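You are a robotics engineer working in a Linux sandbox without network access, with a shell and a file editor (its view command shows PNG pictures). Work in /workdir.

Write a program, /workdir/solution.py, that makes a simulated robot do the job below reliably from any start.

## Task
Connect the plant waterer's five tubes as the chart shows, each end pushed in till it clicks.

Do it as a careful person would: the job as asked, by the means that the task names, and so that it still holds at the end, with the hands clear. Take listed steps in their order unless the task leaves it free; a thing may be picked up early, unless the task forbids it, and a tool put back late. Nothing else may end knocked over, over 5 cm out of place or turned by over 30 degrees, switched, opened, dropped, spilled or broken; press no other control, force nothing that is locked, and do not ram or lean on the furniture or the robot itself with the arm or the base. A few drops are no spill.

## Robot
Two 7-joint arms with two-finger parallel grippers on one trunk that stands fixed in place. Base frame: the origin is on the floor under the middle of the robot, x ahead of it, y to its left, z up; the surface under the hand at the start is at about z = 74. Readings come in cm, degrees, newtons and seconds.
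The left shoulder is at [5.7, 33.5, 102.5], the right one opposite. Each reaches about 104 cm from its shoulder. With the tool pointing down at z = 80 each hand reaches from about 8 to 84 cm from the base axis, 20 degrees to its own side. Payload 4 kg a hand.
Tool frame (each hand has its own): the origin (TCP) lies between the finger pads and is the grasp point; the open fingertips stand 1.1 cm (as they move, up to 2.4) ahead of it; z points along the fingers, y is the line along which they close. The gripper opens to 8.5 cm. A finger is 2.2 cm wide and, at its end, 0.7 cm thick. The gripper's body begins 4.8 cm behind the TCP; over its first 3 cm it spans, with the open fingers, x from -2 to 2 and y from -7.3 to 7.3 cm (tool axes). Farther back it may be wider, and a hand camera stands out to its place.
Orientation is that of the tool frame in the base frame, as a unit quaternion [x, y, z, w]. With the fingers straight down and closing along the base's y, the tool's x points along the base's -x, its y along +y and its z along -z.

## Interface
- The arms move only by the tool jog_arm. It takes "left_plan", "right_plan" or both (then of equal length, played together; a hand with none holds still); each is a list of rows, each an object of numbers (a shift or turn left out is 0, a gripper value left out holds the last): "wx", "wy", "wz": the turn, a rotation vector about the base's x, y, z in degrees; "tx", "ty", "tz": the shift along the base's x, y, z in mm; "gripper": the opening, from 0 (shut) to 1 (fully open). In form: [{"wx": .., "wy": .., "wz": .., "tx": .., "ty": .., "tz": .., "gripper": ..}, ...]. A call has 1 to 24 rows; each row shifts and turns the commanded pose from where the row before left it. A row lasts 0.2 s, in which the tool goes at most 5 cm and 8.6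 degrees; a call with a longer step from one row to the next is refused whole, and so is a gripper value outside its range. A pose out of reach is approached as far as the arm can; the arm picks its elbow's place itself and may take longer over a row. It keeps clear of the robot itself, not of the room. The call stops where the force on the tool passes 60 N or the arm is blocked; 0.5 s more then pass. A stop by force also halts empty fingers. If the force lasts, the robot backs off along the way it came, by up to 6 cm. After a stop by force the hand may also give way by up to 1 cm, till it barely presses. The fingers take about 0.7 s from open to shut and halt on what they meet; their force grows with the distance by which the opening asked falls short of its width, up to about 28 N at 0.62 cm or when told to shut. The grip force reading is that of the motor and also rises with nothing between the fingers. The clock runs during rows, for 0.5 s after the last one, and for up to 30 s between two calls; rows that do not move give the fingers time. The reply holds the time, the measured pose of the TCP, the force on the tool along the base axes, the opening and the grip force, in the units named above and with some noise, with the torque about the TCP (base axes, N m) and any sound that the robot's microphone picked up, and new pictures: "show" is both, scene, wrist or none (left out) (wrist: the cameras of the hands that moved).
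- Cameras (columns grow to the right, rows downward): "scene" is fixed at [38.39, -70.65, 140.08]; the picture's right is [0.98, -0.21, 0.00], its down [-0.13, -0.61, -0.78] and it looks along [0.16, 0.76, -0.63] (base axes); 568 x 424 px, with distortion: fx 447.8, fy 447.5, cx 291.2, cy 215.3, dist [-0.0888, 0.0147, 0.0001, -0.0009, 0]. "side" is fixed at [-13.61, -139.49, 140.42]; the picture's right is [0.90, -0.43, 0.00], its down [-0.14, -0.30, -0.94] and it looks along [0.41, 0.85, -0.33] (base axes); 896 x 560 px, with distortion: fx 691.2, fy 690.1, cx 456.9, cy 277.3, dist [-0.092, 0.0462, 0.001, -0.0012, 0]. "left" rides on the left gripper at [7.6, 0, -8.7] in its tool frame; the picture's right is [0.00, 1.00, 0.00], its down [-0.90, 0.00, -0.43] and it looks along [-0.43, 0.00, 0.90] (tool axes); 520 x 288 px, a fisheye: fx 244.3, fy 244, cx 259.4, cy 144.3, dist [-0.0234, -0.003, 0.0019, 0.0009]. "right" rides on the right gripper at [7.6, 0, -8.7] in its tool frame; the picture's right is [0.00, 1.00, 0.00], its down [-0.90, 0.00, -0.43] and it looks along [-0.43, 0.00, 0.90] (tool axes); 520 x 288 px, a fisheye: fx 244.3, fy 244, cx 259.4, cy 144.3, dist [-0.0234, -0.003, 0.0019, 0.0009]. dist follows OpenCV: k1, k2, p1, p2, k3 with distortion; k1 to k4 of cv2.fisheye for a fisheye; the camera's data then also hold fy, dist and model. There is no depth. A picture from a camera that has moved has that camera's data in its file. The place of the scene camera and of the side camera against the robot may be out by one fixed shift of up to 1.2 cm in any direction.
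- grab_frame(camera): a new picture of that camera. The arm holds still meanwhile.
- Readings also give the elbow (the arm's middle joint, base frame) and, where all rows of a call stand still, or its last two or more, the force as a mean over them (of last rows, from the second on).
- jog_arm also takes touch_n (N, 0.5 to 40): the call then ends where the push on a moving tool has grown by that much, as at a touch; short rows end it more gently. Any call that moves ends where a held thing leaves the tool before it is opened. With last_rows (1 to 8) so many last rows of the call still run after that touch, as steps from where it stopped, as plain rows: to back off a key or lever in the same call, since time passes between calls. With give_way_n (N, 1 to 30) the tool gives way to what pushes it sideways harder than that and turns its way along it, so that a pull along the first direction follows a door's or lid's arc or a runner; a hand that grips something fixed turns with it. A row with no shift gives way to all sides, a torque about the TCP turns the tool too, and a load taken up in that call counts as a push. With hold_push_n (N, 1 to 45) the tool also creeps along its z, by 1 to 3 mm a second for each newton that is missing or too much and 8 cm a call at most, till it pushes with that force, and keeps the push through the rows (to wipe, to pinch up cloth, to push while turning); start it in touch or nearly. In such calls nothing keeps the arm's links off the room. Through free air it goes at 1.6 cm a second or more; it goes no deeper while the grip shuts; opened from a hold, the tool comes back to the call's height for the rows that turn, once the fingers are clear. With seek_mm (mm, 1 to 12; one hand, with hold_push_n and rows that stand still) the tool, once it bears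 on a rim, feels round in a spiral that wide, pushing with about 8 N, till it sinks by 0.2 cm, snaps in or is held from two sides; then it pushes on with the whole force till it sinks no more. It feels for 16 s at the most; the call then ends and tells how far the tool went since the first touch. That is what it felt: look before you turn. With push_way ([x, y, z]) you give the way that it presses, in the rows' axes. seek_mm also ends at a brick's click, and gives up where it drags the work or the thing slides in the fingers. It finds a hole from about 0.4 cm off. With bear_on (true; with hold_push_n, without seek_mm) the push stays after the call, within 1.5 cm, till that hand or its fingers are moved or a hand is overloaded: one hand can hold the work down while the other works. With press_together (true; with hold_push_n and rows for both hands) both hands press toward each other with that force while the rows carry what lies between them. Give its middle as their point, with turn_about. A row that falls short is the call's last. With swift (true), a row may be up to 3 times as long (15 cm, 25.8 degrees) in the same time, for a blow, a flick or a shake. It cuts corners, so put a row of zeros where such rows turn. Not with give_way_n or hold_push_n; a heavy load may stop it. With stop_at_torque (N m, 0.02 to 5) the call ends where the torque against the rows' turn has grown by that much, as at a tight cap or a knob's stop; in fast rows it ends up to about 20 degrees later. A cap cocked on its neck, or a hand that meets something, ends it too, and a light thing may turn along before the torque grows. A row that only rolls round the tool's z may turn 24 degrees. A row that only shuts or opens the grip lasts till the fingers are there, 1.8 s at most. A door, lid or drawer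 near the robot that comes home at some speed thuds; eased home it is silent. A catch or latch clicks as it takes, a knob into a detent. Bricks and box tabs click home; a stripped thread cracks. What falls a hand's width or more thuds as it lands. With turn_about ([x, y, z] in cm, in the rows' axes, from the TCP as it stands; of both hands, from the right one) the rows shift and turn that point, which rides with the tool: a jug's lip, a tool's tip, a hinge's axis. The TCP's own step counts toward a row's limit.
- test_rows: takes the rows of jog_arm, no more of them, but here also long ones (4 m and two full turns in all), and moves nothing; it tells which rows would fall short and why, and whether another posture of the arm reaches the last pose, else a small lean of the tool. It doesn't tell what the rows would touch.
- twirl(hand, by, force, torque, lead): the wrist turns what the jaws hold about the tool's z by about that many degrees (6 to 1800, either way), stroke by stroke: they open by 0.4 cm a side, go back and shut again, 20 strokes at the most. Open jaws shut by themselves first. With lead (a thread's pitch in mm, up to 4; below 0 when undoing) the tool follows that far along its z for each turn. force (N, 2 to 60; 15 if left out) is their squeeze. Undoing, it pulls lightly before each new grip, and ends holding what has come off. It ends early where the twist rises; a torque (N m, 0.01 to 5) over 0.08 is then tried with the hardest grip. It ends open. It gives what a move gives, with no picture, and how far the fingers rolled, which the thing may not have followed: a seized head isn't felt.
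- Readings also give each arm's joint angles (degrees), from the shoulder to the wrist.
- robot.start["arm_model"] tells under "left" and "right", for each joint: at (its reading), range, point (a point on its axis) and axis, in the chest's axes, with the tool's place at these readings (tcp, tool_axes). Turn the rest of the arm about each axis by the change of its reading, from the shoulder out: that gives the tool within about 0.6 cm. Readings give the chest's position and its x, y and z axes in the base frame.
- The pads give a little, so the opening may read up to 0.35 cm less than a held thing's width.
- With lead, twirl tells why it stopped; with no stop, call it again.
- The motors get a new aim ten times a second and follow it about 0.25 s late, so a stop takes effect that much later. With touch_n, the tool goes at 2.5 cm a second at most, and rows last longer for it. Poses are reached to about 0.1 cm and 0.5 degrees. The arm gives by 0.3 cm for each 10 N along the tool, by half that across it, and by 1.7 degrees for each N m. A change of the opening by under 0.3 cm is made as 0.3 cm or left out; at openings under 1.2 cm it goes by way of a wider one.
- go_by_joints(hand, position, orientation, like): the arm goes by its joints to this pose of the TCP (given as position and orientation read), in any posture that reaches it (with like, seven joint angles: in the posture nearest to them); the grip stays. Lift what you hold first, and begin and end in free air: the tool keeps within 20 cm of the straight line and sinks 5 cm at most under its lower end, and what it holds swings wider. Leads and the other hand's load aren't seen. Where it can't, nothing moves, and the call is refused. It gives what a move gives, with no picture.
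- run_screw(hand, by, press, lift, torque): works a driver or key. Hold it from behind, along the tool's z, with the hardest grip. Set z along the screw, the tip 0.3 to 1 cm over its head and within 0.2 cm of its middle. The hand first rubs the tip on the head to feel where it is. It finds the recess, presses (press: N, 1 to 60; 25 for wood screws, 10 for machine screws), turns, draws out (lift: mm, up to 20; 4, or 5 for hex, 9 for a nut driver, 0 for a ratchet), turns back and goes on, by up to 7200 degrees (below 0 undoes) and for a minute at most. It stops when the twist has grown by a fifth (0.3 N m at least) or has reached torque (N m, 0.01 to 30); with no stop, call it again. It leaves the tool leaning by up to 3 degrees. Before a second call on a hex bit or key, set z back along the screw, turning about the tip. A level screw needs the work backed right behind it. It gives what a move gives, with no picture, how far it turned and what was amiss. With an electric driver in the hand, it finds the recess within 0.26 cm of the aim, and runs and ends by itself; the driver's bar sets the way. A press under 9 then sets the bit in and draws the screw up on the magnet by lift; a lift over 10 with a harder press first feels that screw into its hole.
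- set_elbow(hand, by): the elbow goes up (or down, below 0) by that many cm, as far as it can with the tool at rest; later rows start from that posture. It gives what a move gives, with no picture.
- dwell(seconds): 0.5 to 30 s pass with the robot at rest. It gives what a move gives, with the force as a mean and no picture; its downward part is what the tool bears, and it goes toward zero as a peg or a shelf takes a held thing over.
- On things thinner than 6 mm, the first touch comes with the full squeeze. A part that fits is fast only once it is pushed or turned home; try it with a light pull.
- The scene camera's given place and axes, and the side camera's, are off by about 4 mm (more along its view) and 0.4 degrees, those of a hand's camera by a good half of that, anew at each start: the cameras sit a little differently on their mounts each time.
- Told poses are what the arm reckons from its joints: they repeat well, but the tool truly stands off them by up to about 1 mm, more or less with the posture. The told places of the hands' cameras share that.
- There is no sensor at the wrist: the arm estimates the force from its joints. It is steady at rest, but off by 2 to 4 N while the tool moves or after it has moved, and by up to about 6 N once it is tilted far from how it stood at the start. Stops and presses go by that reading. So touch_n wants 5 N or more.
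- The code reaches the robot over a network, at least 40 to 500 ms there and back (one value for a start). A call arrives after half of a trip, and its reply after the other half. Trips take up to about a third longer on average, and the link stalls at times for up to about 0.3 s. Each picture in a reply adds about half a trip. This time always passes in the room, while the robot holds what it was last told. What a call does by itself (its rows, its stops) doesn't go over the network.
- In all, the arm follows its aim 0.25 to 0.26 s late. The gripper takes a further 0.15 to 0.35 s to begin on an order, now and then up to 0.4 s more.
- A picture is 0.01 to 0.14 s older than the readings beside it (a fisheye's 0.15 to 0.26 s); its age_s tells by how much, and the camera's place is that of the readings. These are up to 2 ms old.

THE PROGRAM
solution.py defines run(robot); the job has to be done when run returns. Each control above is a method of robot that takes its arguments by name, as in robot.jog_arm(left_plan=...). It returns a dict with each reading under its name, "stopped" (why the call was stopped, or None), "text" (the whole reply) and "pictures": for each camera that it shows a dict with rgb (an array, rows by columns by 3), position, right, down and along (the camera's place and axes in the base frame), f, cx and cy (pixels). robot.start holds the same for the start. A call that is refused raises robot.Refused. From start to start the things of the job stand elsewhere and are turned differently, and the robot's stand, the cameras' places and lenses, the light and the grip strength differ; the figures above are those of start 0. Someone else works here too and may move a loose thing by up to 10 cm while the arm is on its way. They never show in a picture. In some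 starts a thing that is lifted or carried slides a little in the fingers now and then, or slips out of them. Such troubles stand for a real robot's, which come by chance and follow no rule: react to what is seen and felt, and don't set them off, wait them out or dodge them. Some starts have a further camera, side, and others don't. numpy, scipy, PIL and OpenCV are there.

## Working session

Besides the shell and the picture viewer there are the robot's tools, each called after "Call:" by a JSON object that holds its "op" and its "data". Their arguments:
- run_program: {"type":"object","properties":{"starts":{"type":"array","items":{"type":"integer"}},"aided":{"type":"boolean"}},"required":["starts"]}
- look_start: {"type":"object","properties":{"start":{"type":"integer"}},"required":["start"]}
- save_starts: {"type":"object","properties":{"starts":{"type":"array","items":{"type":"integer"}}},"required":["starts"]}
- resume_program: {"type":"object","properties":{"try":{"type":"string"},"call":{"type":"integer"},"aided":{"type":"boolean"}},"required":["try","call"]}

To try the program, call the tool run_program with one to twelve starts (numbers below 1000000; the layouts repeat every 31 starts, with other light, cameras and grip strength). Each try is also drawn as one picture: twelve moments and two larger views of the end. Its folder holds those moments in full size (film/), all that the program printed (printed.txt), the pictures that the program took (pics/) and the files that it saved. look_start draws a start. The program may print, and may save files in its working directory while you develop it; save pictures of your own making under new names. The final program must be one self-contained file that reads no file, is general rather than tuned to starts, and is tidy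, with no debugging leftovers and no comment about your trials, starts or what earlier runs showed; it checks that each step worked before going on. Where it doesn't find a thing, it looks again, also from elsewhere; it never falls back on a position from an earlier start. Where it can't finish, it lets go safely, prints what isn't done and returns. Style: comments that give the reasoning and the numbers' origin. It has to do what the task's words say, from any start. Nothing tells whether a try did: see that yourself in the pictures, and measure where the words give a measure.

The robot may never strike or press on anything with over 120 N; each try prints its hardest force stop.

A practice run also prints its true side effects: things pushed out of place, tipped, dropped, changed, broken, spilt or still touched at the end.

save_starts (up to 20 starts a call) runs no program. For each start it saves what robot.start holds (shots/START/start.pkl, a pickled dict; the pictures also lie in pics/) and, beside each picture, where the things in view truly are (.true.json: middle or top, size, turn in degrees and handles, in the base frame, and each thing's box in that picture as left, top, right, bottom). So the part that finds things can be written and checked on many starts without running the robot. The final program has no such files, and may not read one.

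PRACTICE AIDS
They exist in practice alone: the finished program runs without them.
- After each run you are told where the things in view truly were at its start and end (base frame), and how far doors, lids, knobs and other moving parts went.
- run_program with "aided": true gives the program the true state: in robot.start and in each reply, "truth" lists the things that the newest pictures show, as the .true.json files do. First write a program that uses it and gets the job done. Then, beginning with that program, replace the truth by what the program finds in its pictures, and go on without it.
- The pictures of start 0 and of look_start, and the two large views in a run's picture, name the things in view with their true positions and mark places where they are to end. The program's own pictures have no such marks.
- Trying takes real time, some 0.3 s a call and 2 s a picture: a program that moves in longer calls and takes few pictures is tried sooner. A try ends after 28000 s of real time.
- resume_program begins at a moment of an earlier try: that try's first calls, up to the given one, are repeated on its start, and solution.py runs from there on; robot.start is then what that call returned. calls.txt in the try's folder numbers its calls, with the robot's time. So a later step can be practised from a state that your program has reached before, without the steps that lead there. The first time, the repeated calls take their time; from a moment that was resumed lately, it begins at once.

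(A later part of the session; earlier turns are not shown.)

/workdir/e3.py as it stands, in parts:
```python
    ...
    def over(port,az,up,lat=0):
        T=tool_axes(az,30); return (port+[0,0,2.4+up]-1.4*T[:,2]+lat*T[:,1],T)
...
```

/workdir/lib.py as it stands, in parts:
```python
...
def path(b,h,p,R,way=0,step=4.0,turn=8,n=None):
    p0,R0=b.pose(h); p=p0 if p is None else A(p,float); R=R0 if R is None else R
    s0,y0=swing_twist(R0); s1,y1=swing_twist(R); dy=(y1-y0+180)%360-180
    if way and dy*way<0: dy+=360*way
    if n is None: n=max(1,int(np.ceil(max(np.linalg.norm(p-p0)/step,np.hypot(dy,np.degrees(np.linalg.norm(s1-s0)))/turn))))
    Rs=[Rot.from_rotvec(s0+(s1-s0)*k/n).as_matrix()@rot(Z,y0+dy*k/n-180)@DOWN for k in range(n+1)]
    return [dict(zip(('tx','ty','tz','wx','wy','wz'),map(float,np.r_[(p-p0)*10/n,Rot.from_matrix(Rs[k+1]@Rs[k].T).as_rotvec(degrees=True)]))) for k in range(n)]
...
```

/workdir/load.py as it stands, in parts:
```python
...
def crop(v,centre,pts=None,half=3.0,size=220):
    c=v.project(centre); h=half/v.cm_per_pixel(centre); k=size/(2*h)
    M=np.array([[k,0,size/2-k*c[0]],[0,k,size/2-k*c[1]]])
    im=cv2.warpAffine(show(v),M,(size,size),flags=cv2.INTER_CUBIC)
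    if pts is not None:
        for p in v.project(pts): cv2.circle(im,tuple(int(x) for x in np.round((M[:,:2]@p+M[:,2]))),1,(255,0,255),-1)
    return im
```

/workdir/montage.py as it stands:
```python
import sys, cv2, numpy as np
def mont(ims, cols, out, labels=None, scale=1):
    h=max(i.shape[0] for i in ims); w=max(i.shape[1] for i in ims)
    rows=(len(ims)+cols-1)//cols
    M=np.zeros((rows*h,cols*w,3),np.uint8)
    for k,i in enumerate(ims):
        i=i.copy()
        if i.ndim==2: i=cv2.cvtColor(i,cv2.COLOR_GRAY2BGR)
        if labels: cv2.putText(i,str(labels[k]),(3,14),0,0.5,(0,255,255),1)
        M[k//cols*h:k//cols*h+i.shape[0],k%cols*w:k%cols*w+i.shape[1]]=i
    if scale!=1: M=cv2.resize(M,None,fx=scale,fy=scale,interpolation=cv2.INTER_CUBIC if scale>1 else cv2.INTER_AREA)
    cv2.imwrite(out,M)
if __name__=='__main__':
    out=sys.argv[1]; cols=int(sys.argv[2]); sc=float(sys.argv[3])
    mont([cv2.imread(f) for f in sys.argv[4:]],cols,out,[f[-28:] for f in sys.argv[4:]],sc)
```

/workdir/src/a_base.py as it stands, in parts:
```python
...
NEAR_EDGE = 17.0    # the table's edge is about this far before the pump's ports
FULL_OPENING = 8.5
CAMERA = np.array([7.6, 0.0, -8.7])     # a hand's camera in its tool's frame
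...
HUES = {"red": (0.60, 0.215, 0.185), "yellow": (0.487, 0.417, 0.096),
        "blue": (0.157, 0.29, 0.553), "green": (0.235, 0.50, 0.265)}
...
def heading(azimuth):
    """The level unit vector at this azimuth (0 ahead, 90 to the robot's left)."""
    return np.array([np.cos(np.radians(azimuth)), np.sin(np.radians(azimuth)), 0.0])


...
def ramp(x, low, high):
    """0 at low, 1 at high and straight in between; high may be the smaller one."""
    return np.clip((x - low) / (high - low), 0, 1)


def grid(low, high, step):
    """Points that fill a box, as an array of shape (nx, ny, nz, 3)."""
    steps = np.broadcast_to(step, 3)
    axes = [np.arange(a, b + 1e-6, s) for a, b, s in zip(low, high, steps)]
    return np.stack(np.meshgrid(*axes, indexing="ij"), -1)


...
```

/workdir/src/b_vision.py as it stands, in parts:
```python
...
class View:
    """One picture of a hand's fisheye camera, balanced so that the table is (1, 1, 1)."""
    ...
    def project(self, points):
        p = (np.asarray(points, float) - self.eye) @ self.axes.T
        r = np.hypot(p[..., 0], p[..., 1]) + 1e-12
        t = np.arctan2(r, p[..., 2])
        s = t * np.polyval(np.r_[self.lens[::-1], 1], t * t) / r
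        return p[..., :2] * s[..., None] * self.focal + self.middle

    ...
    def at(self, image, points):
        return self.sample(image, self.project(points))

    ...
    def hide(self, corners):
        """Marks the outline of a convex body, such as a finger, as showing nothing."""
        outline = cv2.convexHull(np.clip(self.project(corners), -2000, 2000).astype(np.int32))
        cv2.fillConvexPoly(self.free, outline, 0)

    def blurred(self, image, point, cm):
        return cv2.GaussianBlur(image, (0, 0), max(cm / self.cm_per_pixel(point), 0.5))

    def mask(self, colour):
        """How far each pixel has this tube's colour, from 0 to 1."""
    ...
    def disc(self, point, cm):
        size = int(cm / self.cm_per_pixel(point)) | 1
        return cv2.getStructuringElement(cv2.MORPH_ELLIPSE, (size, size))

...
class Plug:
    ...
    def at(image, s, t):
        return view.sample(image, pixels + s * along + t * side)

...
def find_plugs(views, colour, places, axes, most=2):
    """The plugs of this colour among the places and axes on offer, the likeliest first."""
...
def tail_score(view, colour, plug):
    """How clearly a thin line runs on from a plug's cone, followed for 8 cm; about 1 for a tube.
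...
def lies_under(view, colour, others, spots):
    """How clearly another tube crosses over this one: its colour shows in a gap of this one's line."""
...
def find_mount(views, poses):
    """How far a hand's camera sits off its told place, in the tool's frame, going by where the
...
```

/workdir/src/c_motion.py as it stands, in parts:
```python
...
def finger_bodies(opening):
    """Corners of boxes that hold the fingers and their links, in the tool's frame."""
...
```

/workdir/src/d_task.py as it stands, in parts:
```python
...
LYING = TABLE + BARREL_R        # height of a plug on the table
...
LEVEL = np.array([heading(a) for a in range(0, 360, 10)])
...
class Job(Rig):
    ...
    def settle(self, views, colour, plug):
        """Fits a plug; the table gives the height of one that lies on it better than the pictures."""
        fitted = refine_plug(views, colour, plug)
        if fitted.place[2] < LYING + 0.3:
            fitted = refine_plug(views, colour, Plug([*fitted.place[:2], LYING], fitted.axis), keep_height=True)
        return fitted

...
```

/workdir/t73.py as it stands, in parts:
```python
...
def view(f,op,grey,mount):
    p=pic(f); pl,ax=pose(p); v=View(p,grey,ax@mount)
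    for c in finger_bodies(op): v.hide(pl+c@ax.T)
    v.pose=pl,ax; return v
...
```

```bash
cd /workdir && cat lib.py load.py replay.py | head -120; grep -l "lies_under" *.py; cat runs/047_start496196/pics/272_left.json; nproc
```

```text
import numpy as np, cv2, pickle
from scipy.spatial.transform import Rotation as Rot
A=np.array
DOWN=np.diag([-1.,1.,-1.])
def unit(v):
    v=np.asarray(v,float); return v/np.linalg.norm(v,axis=-1,keepdims=True)
def rot(axis,deg): return Rot.from_rotvec(unit(axis)*np.radians(deg)).as_matrix()
X,Y,Z=np.eye(3)
def project(pic,P):
    P=np.asarray(P,float); d=P-pic['position']
    x,y,z=d@pic['right'],d@pic['down'],d@pic['along']
    k=pic['dist']
    if pic['model']=='fisheye':
        r=np.hypot(x,y)+1e-12; t=np.arctan2(r,z); t2=t*t
        s=t*(1+t2*(k[0]+t2*(k[1]+t2*(k[2]+t2*k[3]))))/r
        u,v=x*s,y*s
    else:
        x=x/z;y=y/z;r2=x*x+y*y;g=1+r2*(k[0]+r2*(k[1]+r2*k[4]))
        u=x*g+2*k[2]*x*y+k[3]*(r2+2*x*x); v=y*g+k[2]*(r2+2*y*y)+2*k[3]*x*y
    return np.stack([pic['f']*u+pic['cx'],pic['fy']*v+pic['cy']],-1)
def ray(pic,uv):
    uv=np.asarray(uv,float); u=(uv[...,0]-pic['cx'])/pic['f']; v=(uv[...,1]-pic['cy'])/pic['fy']; k=pic['dist']
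    if pic['model']=='fisheye':
        td=np.hypot(u,v)+1e-12; t=td.copy()
        for _ in range(8):
            t2=t*t; t=td/(1+t2*(k[0]+t2*(k[1]+t2*(k[2]+t2*k[3]))))
        x,y,z=u/td*np.sin(t),v/td*np.sin(t),np.cos(t)
    else:
        x,y=u,v
        for _ in range(10):
            r2=x*x+y*y;g=1+r2*(k[0]+r2*(k[1]+r2*k[4]))
            x,y=(u-2*k[2]*x*y-k[3]*(r2+2*x*x))/g,(v-k[2]*(r2+2*y*y)-2*k[3]*x*y)/g
        z=np.ones_like(x)
    return unit(x[...,None]*pic['right']+y[...,None]*pic['down']+z[...,None]*pic['along'])
def on_plane(pic,uv,z):
    r=ray(pic,uv); return pic['position']+r*((z-pic['position'][2])/r[...,2])[...,None]
class Bot:
    def __init__(s,robot):
        s.r=robot; s.last=robot.start; s.log=[]
    def pose(s,h):
        return A(s.last[h+'_position']),Rot.from_quat(s.last[h+'_orientation']).as_matrix()
    def take(s,r,tag=''):
        s.last={**s.last,**r}; s.log.append((tag,r))
        if r.get('stopped'): print('STOPPED',r['stopped'])
        return r
    def say(s,h,tag=''):
        r=s.last; print(tag,r['time_s'],h,r[h+'_position'],'F',r[h+'_contact_force'],'T',r[h+'_ft_torque'],'w',r[h+'_width'],r[h+'_finger_force'],'q',r[h+'_joint angles'])
    def rows(s,h,p,R,step=4.0,turn=8,n=None):
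        p0,R0=s.pose(h); d=np.zeros(3) if p is None else A(p)-p0
        w=np.zeros(3) if R is None else Rot.from_matrix(R@R0.T).as_rotvec(degrees=True)
        if n is None: n=max(1,int(np.ceil(max(np.linalg.norm(d)/step,np.linalg.norm(w)/turn))))
        return [dict(zip(('tx','ty','tz','wx','wy','wz'),map(float,np.r_[d*10/n,w/n]))) for _ in range(n)]
    def move(s,h,p=None,R=None,g=None,step=4.0,turn=8,**kw):
        rows=s.rows(h,p,R,step,turn)
        if g is not None: rows[0]['gripper']=g/8.5
        while rows:
            r=s.take(s.r.jog_arm(**{h+'_plan':rows[:24]},**kw)); rows=rows[24:]
            if r['stopped']: break
        return r
    def grip(s,h,g): return s.take(s.r.jog_arm(**{h+'_plan':[{'gripper':g/8.5}]}))
    def look(s,c,tag=''):
        r=s.take(s.r.grab_frame(camera=c),tag); return r['pictures'][c]
    def save(s): pickle.dump(s.log,open('log.pkl','wb'))
class Kin:
    def __init__(s,start,h):
        m=start['arm_model'][h]; C=A(start['chest axes']).T; o=A(start['chest position'])
        s.at=A(m['at']); s.lim=A(m['range']); s.pt=A(m['point'])@C.T+o; s.ax=unit(A(m['axis'])@C.T)
        s.tcp=C@A(m['tcp'])+o; s.R=C@A(m['tool_axes']).T
    def fk(s,q):
        Rs=Rot.from_rotvec(s.ax*np.radians(A(q)-s.at)[:,None]).as_matrix()
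        R=np.eye(3); t=np.zeros(3); P=[];W=[]
        for i in range(7):
            P.append(R@s.pt[i]+t); W.append(R@s.ax[i])
            t=t+R@(s.pt[i]-Rs[i]@s.pt[i]); R=R@Rs[i]
        return R@s.tcp+t,R@s.R,A(P),A(W)
def tool(lean_az,tilt,cam_az=None):
    """hand leaning toward lean_az by tilt, camera toward cam_az"""
    if cam_az is None: cam_az=lean_az
    return rot(rot(Z,lean_az)@Y,tilt)@rot(Z,cam_az-180)@DOWN
def swing_twist(R):
    up=-R[:,2]; ax=np.cross(Z,up); n=np.linalg.norm(ax)
    sw=ax/max(n,1e-9)*np.arctan2(n,up[2]); T=Rot.from_rotvec(-sw).as_matrix()@R
    return sw,np.degrees(np.arctan2(T[1,0],T[0,0]))
def path(b,h,p,R,way=0,step=4.0,turn=8,n=None):
    p0,R0=b.pose(h); p=p0 if p is None else A(p,float); R=R0 if R is None else R
    s0,y0=swing_twist(R0); s1,y1=swing_twist(R); dy=(y1-y0+180)%360-180
    if way and dy*way<0: dy+=360*way
    if n is None: n=max(1,int(np.ceil(max(np.linalg.norm(p-p0)/step,np.hypot(dy,np.degrees(np.linalg.norm(s1-s0)))/turn))))
    Rs=[Rot.from_rotvec(s0+(s1-s0)*k/n).as_matrix()@rot(Z,y0+dy*k/n-180)@DOWN for k in range(n+1)]
    return [dict(zip(('tx','ty','tz','wx','wy','wz'),map(float,np.r_[(p-p0)*10/n,Rot.from_matrix(Rs[k+1]@Rs[k].T).as_rotvec(degrees=True)]))) for k in range(n)]
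def go(b,chunk=24,show=None,kw={},**g):
    n=max(len(path(b,h,*a)) for h,a in g.items())
    rows={h:path(b,h,*a,n=n) for h,a in g.items()}
    for k in range(0,n,chunk):
        r=b.take(b.r.jog_arm(**{h+'_plan':v[k:k+chunk] for h,v in rows.items()},**kw),'go')
        if r['stopped']: break
    for h in g: b.say(h)
    return r
def true_ends(r,col): return [t for t in r.get('truth',[]) if t['name']==col+' tube connector']
import glob,pickle,time
exec(''.join(open(f).read() for f in sorted(glob.glob('/workdir/src/*.py'))))
from montage import mont
def show(v,scale=1):
    return cv2.resize(np.clip(v.rgb[...,::-1]*125,0,255).astype(np.uint8),None,fx=scale,fy=scale,interpolation=cv2.INTER_CUBIC)
def crop(v,centre,pts=None,half=3.0,size=220):
    c=v.project(centre); h=half/v.cm_per_pixel(centre); k=size/(2*h)
    M=np.array([[k,0,size/2-k*c[0]],[0,k,size/2-k*c[1]]])
    im=cv2.warpAffine(show(v),M,(size,size),flags=cv2.INTER_CUBIC)
    if pts is not None:
        for p in v.project(pts): cv2.circle(im,tuple(int(x) for x in np.round((M[:,:2]@p+M[:,2]))),1,(255,0,255),-1)
    return im
from load import *
import load
np.set_printoptions(precision=2,suppress=True,linewidth=190)
def views_of(run,calib=True):
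    log=pickle.load(open(f'runs/{run}/log.pkl','rb')); A={n:Arm(n,log[0][2]) for n in('left','right')}; raw=[]
    for i,(n,k,r) in enumerate(log):
        if 'left_position' in r:
            for a in A.values(): a.read(r)
        if n=='grab_frame': a=A[k['camera']]; raw.append((i,a.name,a.pose,a.opening,r))
solution.py
{"position": [30.36, 14.92, 116.06], "right": [0.0009, 1.0, -0.0001], "down": [0.9657, -0.0009, 0.2597], "along": [0.2597, -0.0003, -0.9657], "f": 244.3, "cx": 259.4, "cy": 144.3, "fy": 244.0, "dist": [-0.0234, -0.003, 0.0019, 0.0009], "model": "fisheye", "age_s": 0.256}2
```

```bash
cd /workdir && cat > u1.py <<'E'
from load import *
import json,sys
from PIL import Image
np.set_printoptions(precision=2,suppress=True,linewidth=190)
CAX=np.array([[0,1,0],[-0.9026,0,-0.4305],[-0.4305,0,0.9026]])
def pic(f):
    d=json.load(open(f[:-4]+'.json')); d['rgb']=np.array(Image.open(f).convert('RGB')); return d
def pose_of(d):
    C=np.array([d[k] for k in('right','down','along')]); R=C.T@CAX
    return np.array(d['position'])-R@CAMERA,R
def setup(run,hand):
    fs=[f for f in sorted(glob.glob(f'runs/{run}/pics/*_{hand}.png')) if '/000_' not in f]
    ds=[pic(f) for f in fs[:2]]; v0=View(ds[0]); vs=[v0,View(ds[1],v0.grey)]
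    return fs,v0.grey,find_mount(vs,[pose_of(d) for d in ds])
def view_of(f,grey,mount,opening=FULL_OPENING):
    d=pic(f); p,R=pose_of(d); v=View(d,grey,R@mount)
    for c in finger_bodies(opening): v.hide(p+c@R.T)
    return v
class J(Job):
    def __init__(s): s.ghosts=[]; s.seated={}
if __name__=='__main__':
    run='047_start496196'
    fs,grey,mount=setup(run,'left'); print(grey,mount)
    j=J()
    for f in fs:
        d=json.load(open(f[:-4]+'.json'))
        if abs(d['position'][2]-116)<0.3 and abs(d['along'][0]-0.26)<0.02 and int(f.split('/')[-1][:3])<300:
            v=view_of(f,grey,mount); pump=np.array([d['position'][0]+10,d['position'][1]-22,0])
            places=grid(pump+[-NEAR_EDGE,-2,LYING],pump+[22,46,LYING],0.15).reshape(-1,3)
            print(f)
            for c in('green','blue','black'):
                raw=find_plugs([v],c,places,LEVEL,4)
                print(c,[(p.place[:2],round(p.score,2),round(tail_score(v,c,p),2),round(j.settle([v],c,p).score,2)) for p in raw])
                print('   under',{o:round(lies_under(v,c,[o],places-0.3*Z),2) for o in('green','blue','black') if o!=c})
E
python3 u1.py
```

```text
[107.99 110.25 104.  ] [-0.14  0.27  0.03]
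runs/047_start496196/pics/191_left.png
green [(array([40.07, 11.21]), 0.99, 0.98, 1.0), (array([38.57,  7.01]), 0.98, 0.95, 1.0)]
   under {'blue': 0.0, 'black': 0.0}
blue [(array([33.02, 21.56]), 1.0, 1.0, 1.0), (array([33.02, 17.06]), 1.0, 0.94, 1.0), (array([28.82, 21.71]), 0.59, 1.0, 0.5), (array([26.72, 16.91]), 0.52, 0.24, 0.44)]
   under {'green': 0.0, 'black': 0.44}
black [(array([41.27, 15.11]), 0.7, 1.0, 1.0), (array([42.32, 19.46]), 0.61, 1.0, 1.0), (array([42.17, 36.86]), 0.53, 0.37, 0.91)]
   under {'green': 0.0, 'blue': 0.35}
runs/047_start496196/pics/272_left.png
green []
   under {'blue': 0.0, 'black': 0.0}
blue [(array([32.96, 21.67]), 1.0, 0.99, 1.0), (array([32.96, 17.02]), 1.0, 0.95, 1.0), (array([26.81, 17.02]), 0.52, 0.25, 0.44), (array([25.76, 21.67]), 0.48, 0.4, 0.5)]
   under {'green': 0.0, 'black': 0.58}
black [(array([41.36, 15.37]), 0.84, 1.0, 1.0), (array([42.26, 19.42]), 0.77, 1.0, 1.0), (array([42.26, 36.97]), 0.66, 0.37, 0.97), (array([31.61, 22.87]), 0.65, 0.85, 0.5)]
   under {'green': 0.0, 'blue': 0.64}
```

```bash
cd /workdir && cat > u2.py <<'E'
from u1 import *
import os,re
rows=[]
for rd in sorted(glob.glob('runs/*_start*')):
    run=os.path.basename(rd)
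    if int(run[:3])<20: continue
    start=int(run.split('start')[1].split('_')[0]) if run.split('start')[1].split('_')[0].isdigit() else -1
    for hand,side in(('left',1),('right',-1)):
        fs=[f for f in sorted(glob.glob(f'{rd}/pics/*_{hand}.png')) if '/000_' not in f]
        if len(fs)<3: continue
        d0=json.load(open(fs[0][:-4]+'.json'))
        if abs(d0['position'][0]-30.4)>0.5: continue
        grey=None;n=0
        for f in fs:
            d=json.load(open(f[:-4]+'.json'))
            if abs(d['position'][2]-116)<0.3 and abs(d['along'][0]-0.26)<0.02 and n<3:
                if grey is None: grey=View(pic(fs[0])).grey
                rows.append((run,start%31,hand,side,f,grey)); n+=1
pickle.dump(rows,open('tmp/over.pkl','wb')); print(len(rows), len({r[0] for r in rows}))
E
time python3 u2.py
cat > u3.py <<'E'
from u1 import *
run='047_start496196'
fs,grey,mount=setup(run,'left')
out=[]
for n in('191','272'):
    v=view_of(f'runs/{run}/pics/{n}_left.png',grey,mount)
    g=grid([22,12,74.4],[45,27,74.4],0.06)[:,:,0]
    rgb=np.clip(v.at(v.rgb,g)*150,0,255).astype(np.uint8)[...,::-1]
    ms=[np.repeat((v.at(v.mask(c),g)*255).astype(np.uint8)[...,None],3,-1) for c in('black','blue')]
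    mx=np.repeat(np.clip(v.at(v.rgb.max(-1),g)*200,0,255).astype(np.uint8)[...,None],3,-1)
    out.append(np.hstack([rgb,*ms,mx]))
cv2.imwrite('/tmp/z.png',np.vstack(out))
E
python3 u3.py
```

```text
652 126
real	0m11.286s
user	0m3.671s
sys	0m0.704s
```

View /tmp/z.png

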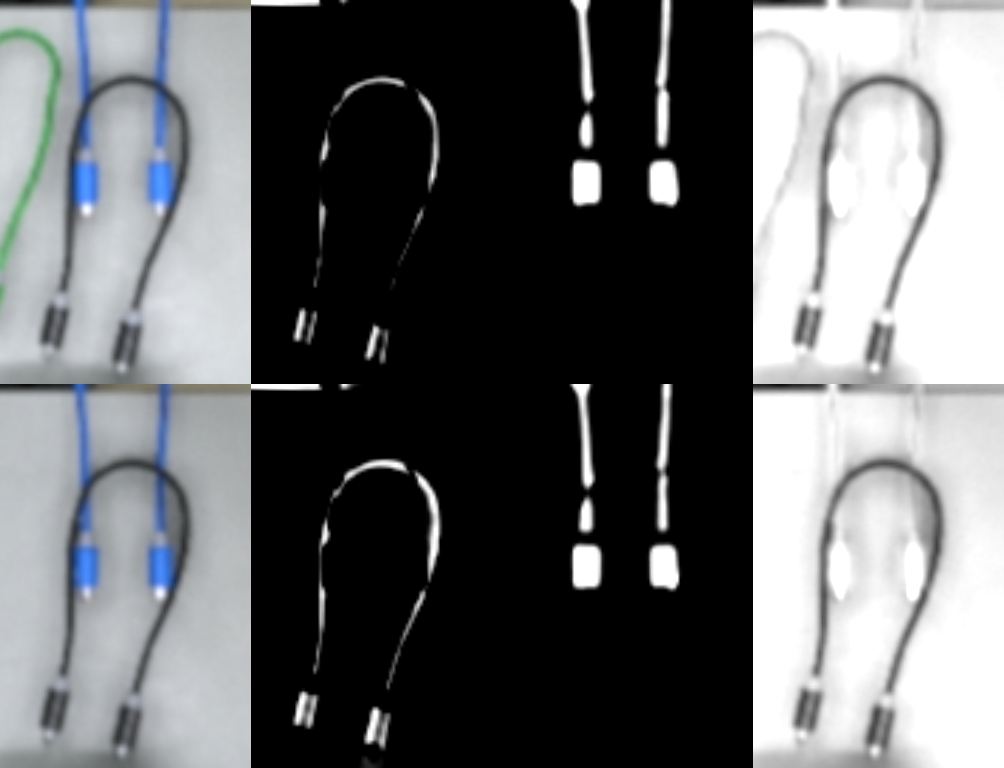

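```bash
cd /workdir && cat > u4.py <<'E'
from u1 import *
import collections,sys
from multiprocessing import Pool
cv2.setNumThreads(1)
rows=pickle.load(open('tmp/over.pkl','rb'))
def dark(view,mid):
    light=cv2.GaussianBlur(view.rgb,(0,0),0.7).max(-1)
    ground=cv2.morphologyEx(light,cv2.MORPH_CLOSE,view.disc(mid,2.2))
    return light/np.minimum(ground,1.1)
def lies_under2(view, colour, others, spots):
    mid=spots.mean(0)
    def thin(name):
        m=view.mask(name)
        if name=='black': m=(ramp(dark(view,mid),0.8,0.55)*view.free).astype(np.float32)
        return m * ramp(view.blurred(m, mid, 1.2), 0.62, 0.45)
    own = thin(colour)
    cover = np.max([view.at(thin(name), spots) for name in others], axis=0) * (1 - view.at(own, spots))
    spots, cover = spots[cover > 0.25], cover[cover > 0.25]
    if not len(spots): return 0.0
    ways = np.array([heading(a) for a in range(0, 180, 6)])
    lines = [np.min([view.at(own, spots[:, None] + sign * (gap + step) * ways)
                     for sign in (1, -1) for step in (0, 0.4, 0.8)], axis=0).max(1) for gap in (0.5, 0.9, 1.4)]
    return float(np.minimum(np.max(lines, axis=0), cover).max())
def one(r):
    run,lay,hand,side,f,grey=r
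    v=view_of(f,grey,np.zeros(3)); pump=np.array([v.eye[0]+10,v.eye[1]-22*side,0])
    places=grid(pump+[-NEAR_EDGE,22*side-24,LYING],pump+[22,22*side+24,LYING],0.15).reshape(-1,3)-0.3*Z
    cs=('green','blue','black')
    return {(a,b):(lies_under(v,a,[b],places),lies_under2(v,a,[b],places)) for a in cs for b in cs if a!=b}
if __name__=='__main__':
    seen=set(); sel=[]
    for r in rows:
        if r[2]=='left' and r[0] not in seen: seen.add(r[0]); sel.append(r)
    with Pool(2) as p: res=p.map(one,sel)
    pickle.dump((sel,res),open('tmp/under.pkl','wb'))
    for r,x in sorted(zip(sel,res),key=lambda t:t[0][1]):
        s=' '.join(f'{a[:3]}<{b[:3]} {o:.2f}/{n:.2f}' for (a,b),(o,n) in x.items() if max(o,n)>0.25)
        if s: print(r[1],r[0][:16].ljust(16),r[4].split('/')[-1][:3],s)
E
time python3 u4.py
```

```text
0 027_start0       116 gre<bla 0.00/0.37 blu<bla 0.23/0.26 bla<blu 0.47/0.48
0 028_start0       270 gre<bla 0.00/0.28 bla<blu 0.44/0.30
0 029_start155     189 blu<bla 0.11/0.28 bla<blu 0.42/0.38
0 044_start31093   190 blu<bla 0.10/0.29 bla<blu 0.36/0.44
0 047_start372124  190 bla<blu 0.28/0.47
1 026_start125     191 gre<bla 0.00/0.49 bla<gre 0.04/0.41
1 039_start187     189 gre<bla 0.00/0.37 bla<gre 0.04/0.33
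1 044_start133952  190 bla<gre 0.30/0.22
2 029_start157     195 gre<bla 0.00/0.32
3 024_start96      215 gre<bla 0.04/0.48 blu<bla 0.00/0.54 bla<gre 0.17/0.94
3 026_start127     191 gre<bla 0.00/0.68 blu<bla 0.57/0.59 bla<gre 0.06/0.55 bla<blu 0.00/0.42
3 043_start220     190 gre<bla 0.00/0.43 blu<bla 0.59/0.59 bla<gre 0.15/0.46 bla<blu 0.11/0.38
3 045_start93003   191 gre<bla 0.32/0.75 blu<bla 0.82/0.83 bla<gre 0.27/0.61 bla<blu 0.03/0.42
3 046_start93003   192 gre<bla 0.44/0.62 blu<bla 0.69/0.70 bla<gre 0.24/0.51 bla<blu 0.12/0.36
3 047_start217034  192 gre<bla 0.46/0.40 blu<bla 0.72/0.72 bla<gre 0.23/0.37 bla<blu 0.12/0.36
4 026_start128     192 gre<bla 0.00/0.46 blu<bla 0.94/0.96 bla<gre 0.00/0.42 bla<blu 1.00/1.00
4 043_start221     193 gre<bla 0.00/0.47 blu<bla 0.98/0.98 bla<blu 0.98/1.00
5 024_start98      189 gre<bla 0.00/0.27
5 026_start129     196 gre<bla 0.00/0.31 bla<gre 0.00/0.45
5 044_start372346  191 gre<bla 0.00/0.40 bla<gre 0.00/0.33
6 027_start6       195 gre<bla 0.00/0.54 bla<gre 0.00/0.38
6 028_start6       221 gre<bla 0.00/0.57 bla<gre 0.00/0.41
6 044_start480506  190 gre<bla 0.00/0.61 bla<gre 0.00/0.43
7 024_start100     198 gre<bla 0.00/0.35 bla<gre 0.00/0.49 bla<blu 0.37/0.40
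7 025_start100     275 gre<bla 0.00/0.43 bla<gre 0.00/0.42 bla<blu 0.11/0.31
7 026_start131     190 gre<bla 0.00/0.27 bla<gre 0.00/0.46 bla<blu 0.22/0.35
7 043_start224     190 gre<bla 0.00/0.31 blu<bla 0.00/0.35 bla<gre 0.01/0.49 bla<blu 0.16/0.38
7 047_start465162  190 bla<gre 0.04/0.27 bla<blu 0.28/0.36
9 026_start133     190 blu<bla 0.43/0.27 bla<blu 0.59/0.09
9 043_start226     191 gre<bla 0.00/0.38 blu<bla 0.41/0.41 bla<blu 0.57/0.00
9 045_start558009  191 gre<bla 0.00/0.34 blu<bla 0.33/0.33 bla<gre 0.00/0.28 bla<blu 0.65/0.08
10 024_start103     191 blu<bla 0.86/0.99 bla<blu 0.99/0.91
10 026_start134     197 gre<bla 0.00/0.39 blu<bla 0.80/0.93 bla<gre 0.00/0.30 bla<blu 1.00/0.89
10 042_start134     195 gre<bla 0.00/0.48 blu<bla 0.90/0.91 bla<gre 0.00/0.39 bla<blu 1.00/0.88
10 043_start227     192 gre<bla 0.00/0.44 blu<bla 0.78/0.91 bla<gre 0.00/0.34 bla<blu 0.87/0.91
10 047_start496196  191 blu<bla 0.49/0.95 bla<blu 0.37/0.79
11 028_start11      062 gre<bla 0.04/0.29 bla<gre 0.60/0.26
12 028_start12      203 gre<bla 0.00/0.28 bla<gre 0.00/0.27
12 029_start167     189 gre<bla 0.00/0.33 bla<gre 0.00/0.27
13 027_start13      388 gre<bla 0.77/0.77 bla<gre 0.81/0.62
13 028_start13      231 gre<bla 0.95/0.99 bla<gre 0.89/0.62
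13 029_start168     190 gre<bla 0.45/0.75 bla<gre 0.89/0.59
13 039_start199     189 gre<bla 0.43/0.67 bla<gre 0.81/0.58
13 042_start168     189 gre<bla 0.44/0.79 bla<gre 0.78/0.57
13 042_start199     189 gre<bla 0.51/0.55 bla<gre 0.81/0.59
13 043_start230     189 gre<bla 0.73/0.73 bla<gre 0.86/0.65
13 045_start186013  191 gre<bla 0.47/0.58 bla<gre 0.81/0.64 bla<blu 0.00/0.26
13 047_start248075  190 gre<bla 0.47/0.80 bla<gre 0.90/0.68
14 024_start107     207 bla<blu 0.45/0.66
14 026_start138     193 bla<blu 0.44/0.73
14 043_start231     192 bla<gre 0.01/0.31 bla<blu 0.53/0.70
15 027_start15      191 gre<bla 0.00/0.69 blu<bla 0.00/0.28 bla<gre 0.18/0.39
15 028_start15      203 gre<bla 0.00/0.54 blu<bla 0.00/0.34 bla<gre 0.02/0.27
15 029_start170     191 gre<bla 0.52/0.46 blu<bla 0.52/0.00 bla<gre 0.40/0.38 bla<blu 0.38/0.00
15 044_start803318  189 gre<bla 0.00/0.47 bla<gre 0.01/0.31
16 028_start16      201 gre<bla 0.00/0.44 bla<gre 0.00/0.43
16 044_start868047  190 gre<bla 0.00/0.32
17 028_start17      202 gre<bla 0.00/0.46 bla<gre 0.00/0.40
17 029_start172     189 gre<bla 0.00/0.27
18 044_start978223  192 gre<bla 0.23/0.35 blu<bla 0.41/0.22 bla<gre 0.03/0.36
19 024_start112     194 gre<blu 0.65/0.65 gre<bla 0.00/0.40 blu<bla 0.40/0.42 bla<gre 0.12/0.46 bla<blu 0.52/1.00
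19 025_start112     234 gre<blu 0.63/0.63 blu<bla 0.42/0.42 bla<blu 0.69/1.00
19 026_start143     193 gre<blu 1.00/1.00 gre<bla 0.45/0.75 blu<bla 0.62/0.62 bla<gre 0.67/0.50 bla<blu 0.96/0.99
19 043_start236     190 gre<blu 0.86/0.86 gre<bla 0.03/0.47 blu<bla 0.33/0.38 bla<blu 0.96/1.00
19 045_start310019  192 gre<blu 1.00/1.00 gre<bla 0.55/0.62 blu<bla 0.52/0.52 bla<gre 0.52/0.63 bla<blu 1.00/1.00
20 027_start20      190 gre<bla 0.02/0.31 bla<gre 0.82/0.46
20 029_start175     188 gre<bla 0.00/0.31 bla<gre 0.62/0.31
20 039_start206     192 gre<bla 0.05/0.29 bla<gre 0.77/0.42
20 044_start18961   190 gre<bla 0.02/0.31 bla<gre 0.72/0.42
20 047_start682268  187 gre<bla 0.00/0.31 bla<gre 0.64/0.37
21 024_start21      191 gre<bla 0.03/0.40 bla<gre 0.03/0.43
21 028_start21      204 gre<bla 0.00/0.27 bla<gre 0.01/0.32
21 029_start176     190 gre<bla 0.00/0.32 bla<gre 0.22/0.43
21 045_start62021   196 gre<bla 0.01/0.35 bla<gre 0.10/0.43
22 039_start177     190 gre<bla 0.43/0.67 bla<gre 0.44/0.54
22 045_start155022  190 gre<bla 0.52/0.81 bla<gre 0.48/0.48
22 047_start961394  193 gre<bla 0.54/0.77 bla<gre 0.45/0.34
23 027_start23      189 gre<bla 0.81/0.83 bla<gre 0.78/0.45
23 028_start23      218 gre<bla 0.91/0.91 bla<gre 0.75/0.63
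23 039_start178     191 gre<bla 0.93/0.93 bla<gre 0.74/0.41
23 045_start279023  189 gre<bla 0.93/0.93 bla<gre 0.64/0.52
24 039_start179     189 gre<bla 0.66/0.66 bla<gre 0.74/0.49 bla<blu 0.96/0.86
24 045_start403024  189 gre<bla 0.67/0.67 bla<gre 0.85/0.66 bla<blu 0.90/0.81
24 047_start713303  189 gre<bla 0.66/0.66 bla<gre 0.95/0.57 bla<blu 0.95/0.87
25 024_start118     192 gre<bla 0.52/0.75 bla<gre 0.01/0.50
25 026_start149     195 gre<bla 0.51/0.78 bla<gre 0.04/0.41
25 043_start211     191 gre<bla 0.73/0.76 bla<gre 0.09/0.50
25 045_start434025  192 gre<bla 0.49/0.72 bla<gre 0.00/0.46
26 027_start26      213 gre<bla 0.00/0.29 blu<bla 0.10/0.51 bla<gre 0.00/0.27 bla<blu 0.95/0.77
26 028_start26      203 gre<bla 0.00/0.32 blu<bla 0.38/0.55 bla<gre 0.00/0.28 bla<blu 0.93/0.81
26 039_start181     190 blu<bla 0.55/0.66 bla<gre 0.00/0.30 bla<blu 0.87/0.86
26 045_start527026  190 gre<bla 0.00/0.41 blu<bla 0.49/0.65 bla<gre 0.00/0.30 bla<blu 0.97/0.94
27 039_start182     193 blu<bla 0.48/0.48 bla<blu 0.49/0.84
27 045_start651027  192 gre<bla 0.00/0.51 blu<bla 0.78/0.48 bla<blu 0.87/0.78
27 047_start806337  189 gre<bla 0.00/0.33 blu<bla 0.57/0.50 bla<gre 0.00/0.30 bla<blu 0.64/0.87
28 026_start152     195 gre<bla 0.00/0.39 bla<gre 0.00/0.35
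28 043_start214     190 gre<bla 0.00/0.30 bla<gre 0.09/0.36
29 039_start184     192 gre<bla 0.00/0.48 bla<gre 0.00/0.41
29 042_start184     193 gre<bla 0.00/0.60 bla<gre 0.02/0.48
30 045_start775030  203 gre<bla 0.00/0.34 bla<gre 0.11/0.43
real	2m15.991s
user	4m16.927s
sys	0m12.137s
```

```bash
cd /workdir && cat > u5.py <<'E'
from u1 import *
sel,res=pickle.load(open('tmp/under.pkl','rb'))
want={3:'045_start93003',4:'043_start221',9:'043_start226',10:'043_start227',13:'028_start13',14:'043_start231',19:'045_start310019',20:'027_start20',22:'045_start155022',23:'045_start279023',24:'047_start713303',25:'043_start211',26:'045_start527026',27:'045_start651027',0:'027_start0'}
out=[]
for lay,run in want.items():
    r=[r for r in sel if r[0]==run][0]; v=view_of(r[4],r[5],np.zeros(3)); pump=np.array([v.eye[0]+10,v.eye[1]-22,0])
    g=grid(pump+[-20,10,74.4],pump+[13,42,74.4],0.1)[:,:,0][:330,:320]
    im=np.ascontiguousarray(np.clip(cv2.remap(v.rgb,v.project(g).astype(np.float32),None,cv2.INTER_CUBIC)*170,0,255).astype(np.uint8)[...,::-1])
    cv2.putText(im,str(lay),(5,20),0,0.7,(0,0,255),2); out.append(im)
cv2.imwrite('/tmp/z.png',np.vstack([np.hstack(out[k:k+5]) for k in(0,5,10)]))
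E
python3 u5.py
```

```text
(no output)
```

View /tmp/z.png

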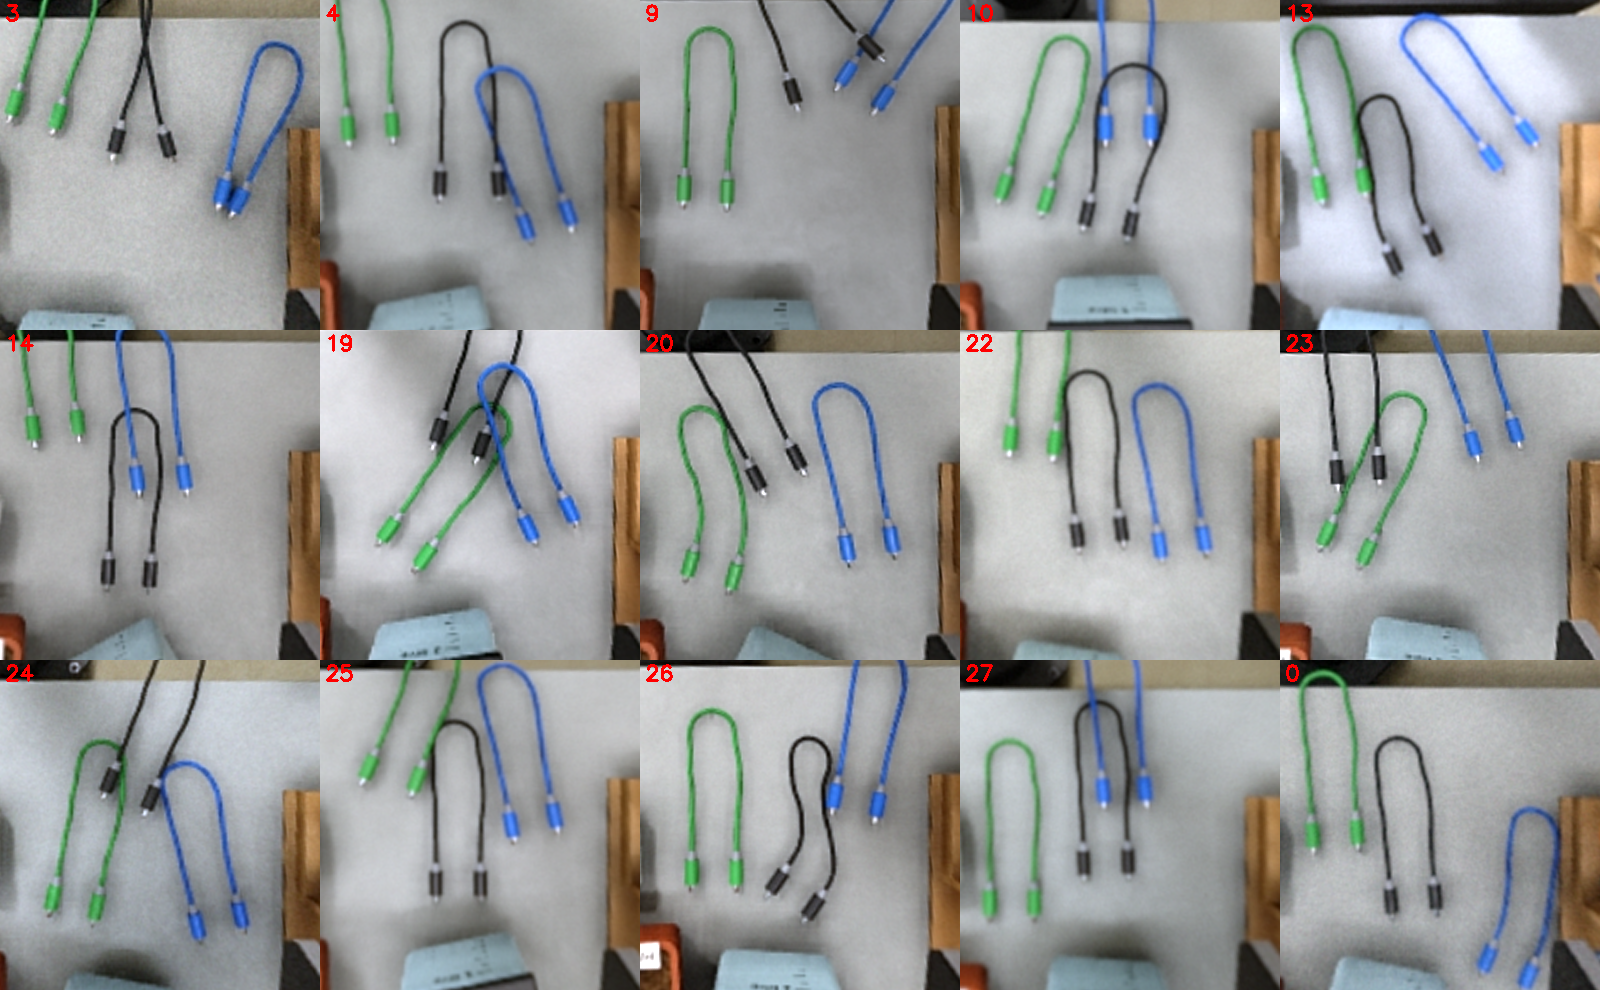

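```bash
cd /workdir && cat > u6.py <<'E'
from u1 import *
import collections,sys
from multiprocessing import Pool
cv2.setNumThreads(1)
rows=pickle.load(open('tmp/over.pkl','rb'))
SHADES={"red":1.9,"yellow":2.6,"blue":2.1,"green":1.6,"black":0.75}
def look_of(c): return SHADES[c]*np.array(HUES.get(c,(1/3,)*3))
def lies_under3(view, colour, other, spots, where=False):
    middle=spots.mean(0)
    mix=np.array([look_of(colour),look_of(other)])-1
    rgb=cv2.GaussianBlur(view.rgb,(0,0),0.5)-1
    shares=(rgb@np.linalg.pinv(mix)).astype(np.float32)
    stray=np.linalg.norm(rgb-shares@mix,axis=-1)
    shares=cv2.morphologyEx(shares,cv2.MORPH_TOPHAT,view.disc(middle,2.2))*view.free[...,None]
    own,cover=np.moveaxis(shares,-1,0)
    own=np.ascontiguousarray(own); cover=np.ascontiguousarray(cover)
    pure=ramp(stray,0.3,0.15).astype(np.float32)
    line_img=np.minimum(own*pure*ramp(view.blurred(view.mask(colour),middle,0.5),0.0,0.08),0.7).astype(np.float32)
    gate=(view.at(cover*pure,spots)>0.4)&(view.at(view.blurred(view.mask(other),middle,0.5),spots)>0.04)&(view.at(view.blurred(line_img,middle,1.0),spots)>0.04)
    spots=spots[gate]
    if not len(spots): return 0.0
    ways=np.array([heading(a) for a in range(0,180,6)]); sides=np.cross(Z,ways)
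    lines=np.max([np.min([view.at(line_img,spots[:,None]+sign*(gap+step)*ways) for sign in(1,-1) for step in(0,0.4,0.8)],axis=0) for gap in(0.5,0.9,1.4)],axis=0)
    through=np.max([view.at(own,spots[:,None]+t*sides) for t in np.arange(-0.6,0.61,0.15)],axis=0)
    sc=(lines-through).max(1)
    if where: return sc.max(),spots[sc.argmax()]
    return float(max(sc.max(),0))
def one(r):
    run,lay,hand,side,f,grey=r
    v=view_of(f,grey,np.zeros(3)); pump=np.array([v.eye[0]+10,v.eye[1]-22*side,0])
    places=grid(pump+[-NEAR_EDGE,22*side-24,LYING],pump+[22,22*side+24,LYING],0.15).reshape(-1,3)-0.3*Z
    cs=('green','blue','black') if hand=='left' else('red','yellow')
    return {(a,b):lies_under3(v,a,b,places) for a in cs for b in cs if a!=b}
if __name__=='__main__':
    seen=set(); sel=[]
    for r in rows:
        if r[2]==sys.argv[1] and r[0] not in seen: seen.add(r[0]); sel.append(r)
    with Pool(2) as p: res=p.map(one,sel)
    by=collections.defaultdict(list)
    for r,x in zip(sel,res): by[r[1]].append(x)
    for lay in sorted(by):
        for k in by[lay][0]:
            vals=[x[k] for x in by[lay]]
            if max(vals)>0.08: print(lay,f'{k[0]}<{k[1]}',np.array(vals))
E
time python3 u6.py left
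```

```text
0 green<black [0.   0.13 0.   0.   0.  ]
0 black<green [0.01 0.04 0.   0.04 0.08]
3 green<black [0.63 0.56 0.59 0.63 0.64 0.19]
3 blue<black [0.09 0.23 0.21 0.32 0.3  0.28]
3 black<green [0.16 0.   0.   0.   0.02 0.  ]
4 blue<black [0.31 0.39]
4 black<blue [0.62 0.61]
9 blue<black [0.11 0.17 0.11]
10 blue<black [0.56 0.55 0.55 0.53 0.5 ]
11 black<green [0.09 0.16 0.05 0.   0.   0.04]
13 green<black [0.43 0.48 0.51 0.55 0.57 0.56 0.57 0.51 0.57]
14 blue<black [0.12 0.1  0.09]
14 black<blue [0.33 0.27 0.37]
15 green<black [0.4 0.  0.  0. ]
18 green<black [0.   0.   0.49]
18 black<green [0.  0.  0.1]
19 green<blue [0.57 0.62 0.09 0.51 0.19]
19 black<green [0.19 0.09 0.12 0.02 0.13]
19 black<blue [0.47 0.53 0.56 0.59 0.61]
22 green<black [0.59 0.52 0.6 ]
23 green<black [0.44 0.52 0.52 0.62]
23 black<green [0.22 0.35 0.27 0.3 ]
24 green<black [0.23 0.23 0.3 ]
24 black<green [0.   0.2  0.17]
24 black<blue [0.32 0.   0.25]
25 green<black [0.56 0.55 0.57 0.67]
25 black<green [0.18 0.07 0.06 0.03]
26 blue<black [0.23 0.39 0.32 0.41]
27 blue<black [0.36 0.29 0.27]
27 black<green [0.   0.03 0.12]
27 black<blue [0.41 0.42 0.55]
real	0m43.246s
user	1m24.254s
sys	0m1.159s
```

```bash
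cd /workdir && cat > u7.py <<'E'
from u6 import *
sel,res=pickle.load(open('tmp/under.pkl','rb'))
cases=[('045_start93003','green','black'),('045_start93003','blue','black'),('043_start221','blue','black'),('043_start226','blue','black'),('028_start13','green','black'),('045_start155022','green','black'),('045_start279023','black','green'),('047_start713303','green','black'),('047_start713303','black','green'),('043_start211','green','black'),('045_start527026','blue','black'),('039_start182','blue','black'),('039_start182','black','blue'),('044_start978223','green','black'),('043_start231','black','blue')]
out=[]
for run,a,b in cases:
    r=[r for r in sel if r[0]==run][0]; v=view_of(r[4],r[5],np.zeros(3)); pump=np.array([v.eye[0]+10,v.eye[1]-22,0])
    places=grid(pump+[-NEAR_EDGE,-2,LYING],pump+[22,46,LYING],0.15).reshape(-1,3)-0.3*Z
    s,p=lies_under3(v,a,b,places,True)
    im=crop(v,p,p[None],6,300); cv2.putText(im,f'{r[1]} {a}<{b} {s:.2f}',(5,20),0,0.6,(0,0,255),2); out.append(im)
cv2.imwrite('/tmp/z.png',np.vstack([np.hstack(out[k:k+5]) for k in(0,5,10)]))
E
python3 u7.py
```

```text
(no output)
```

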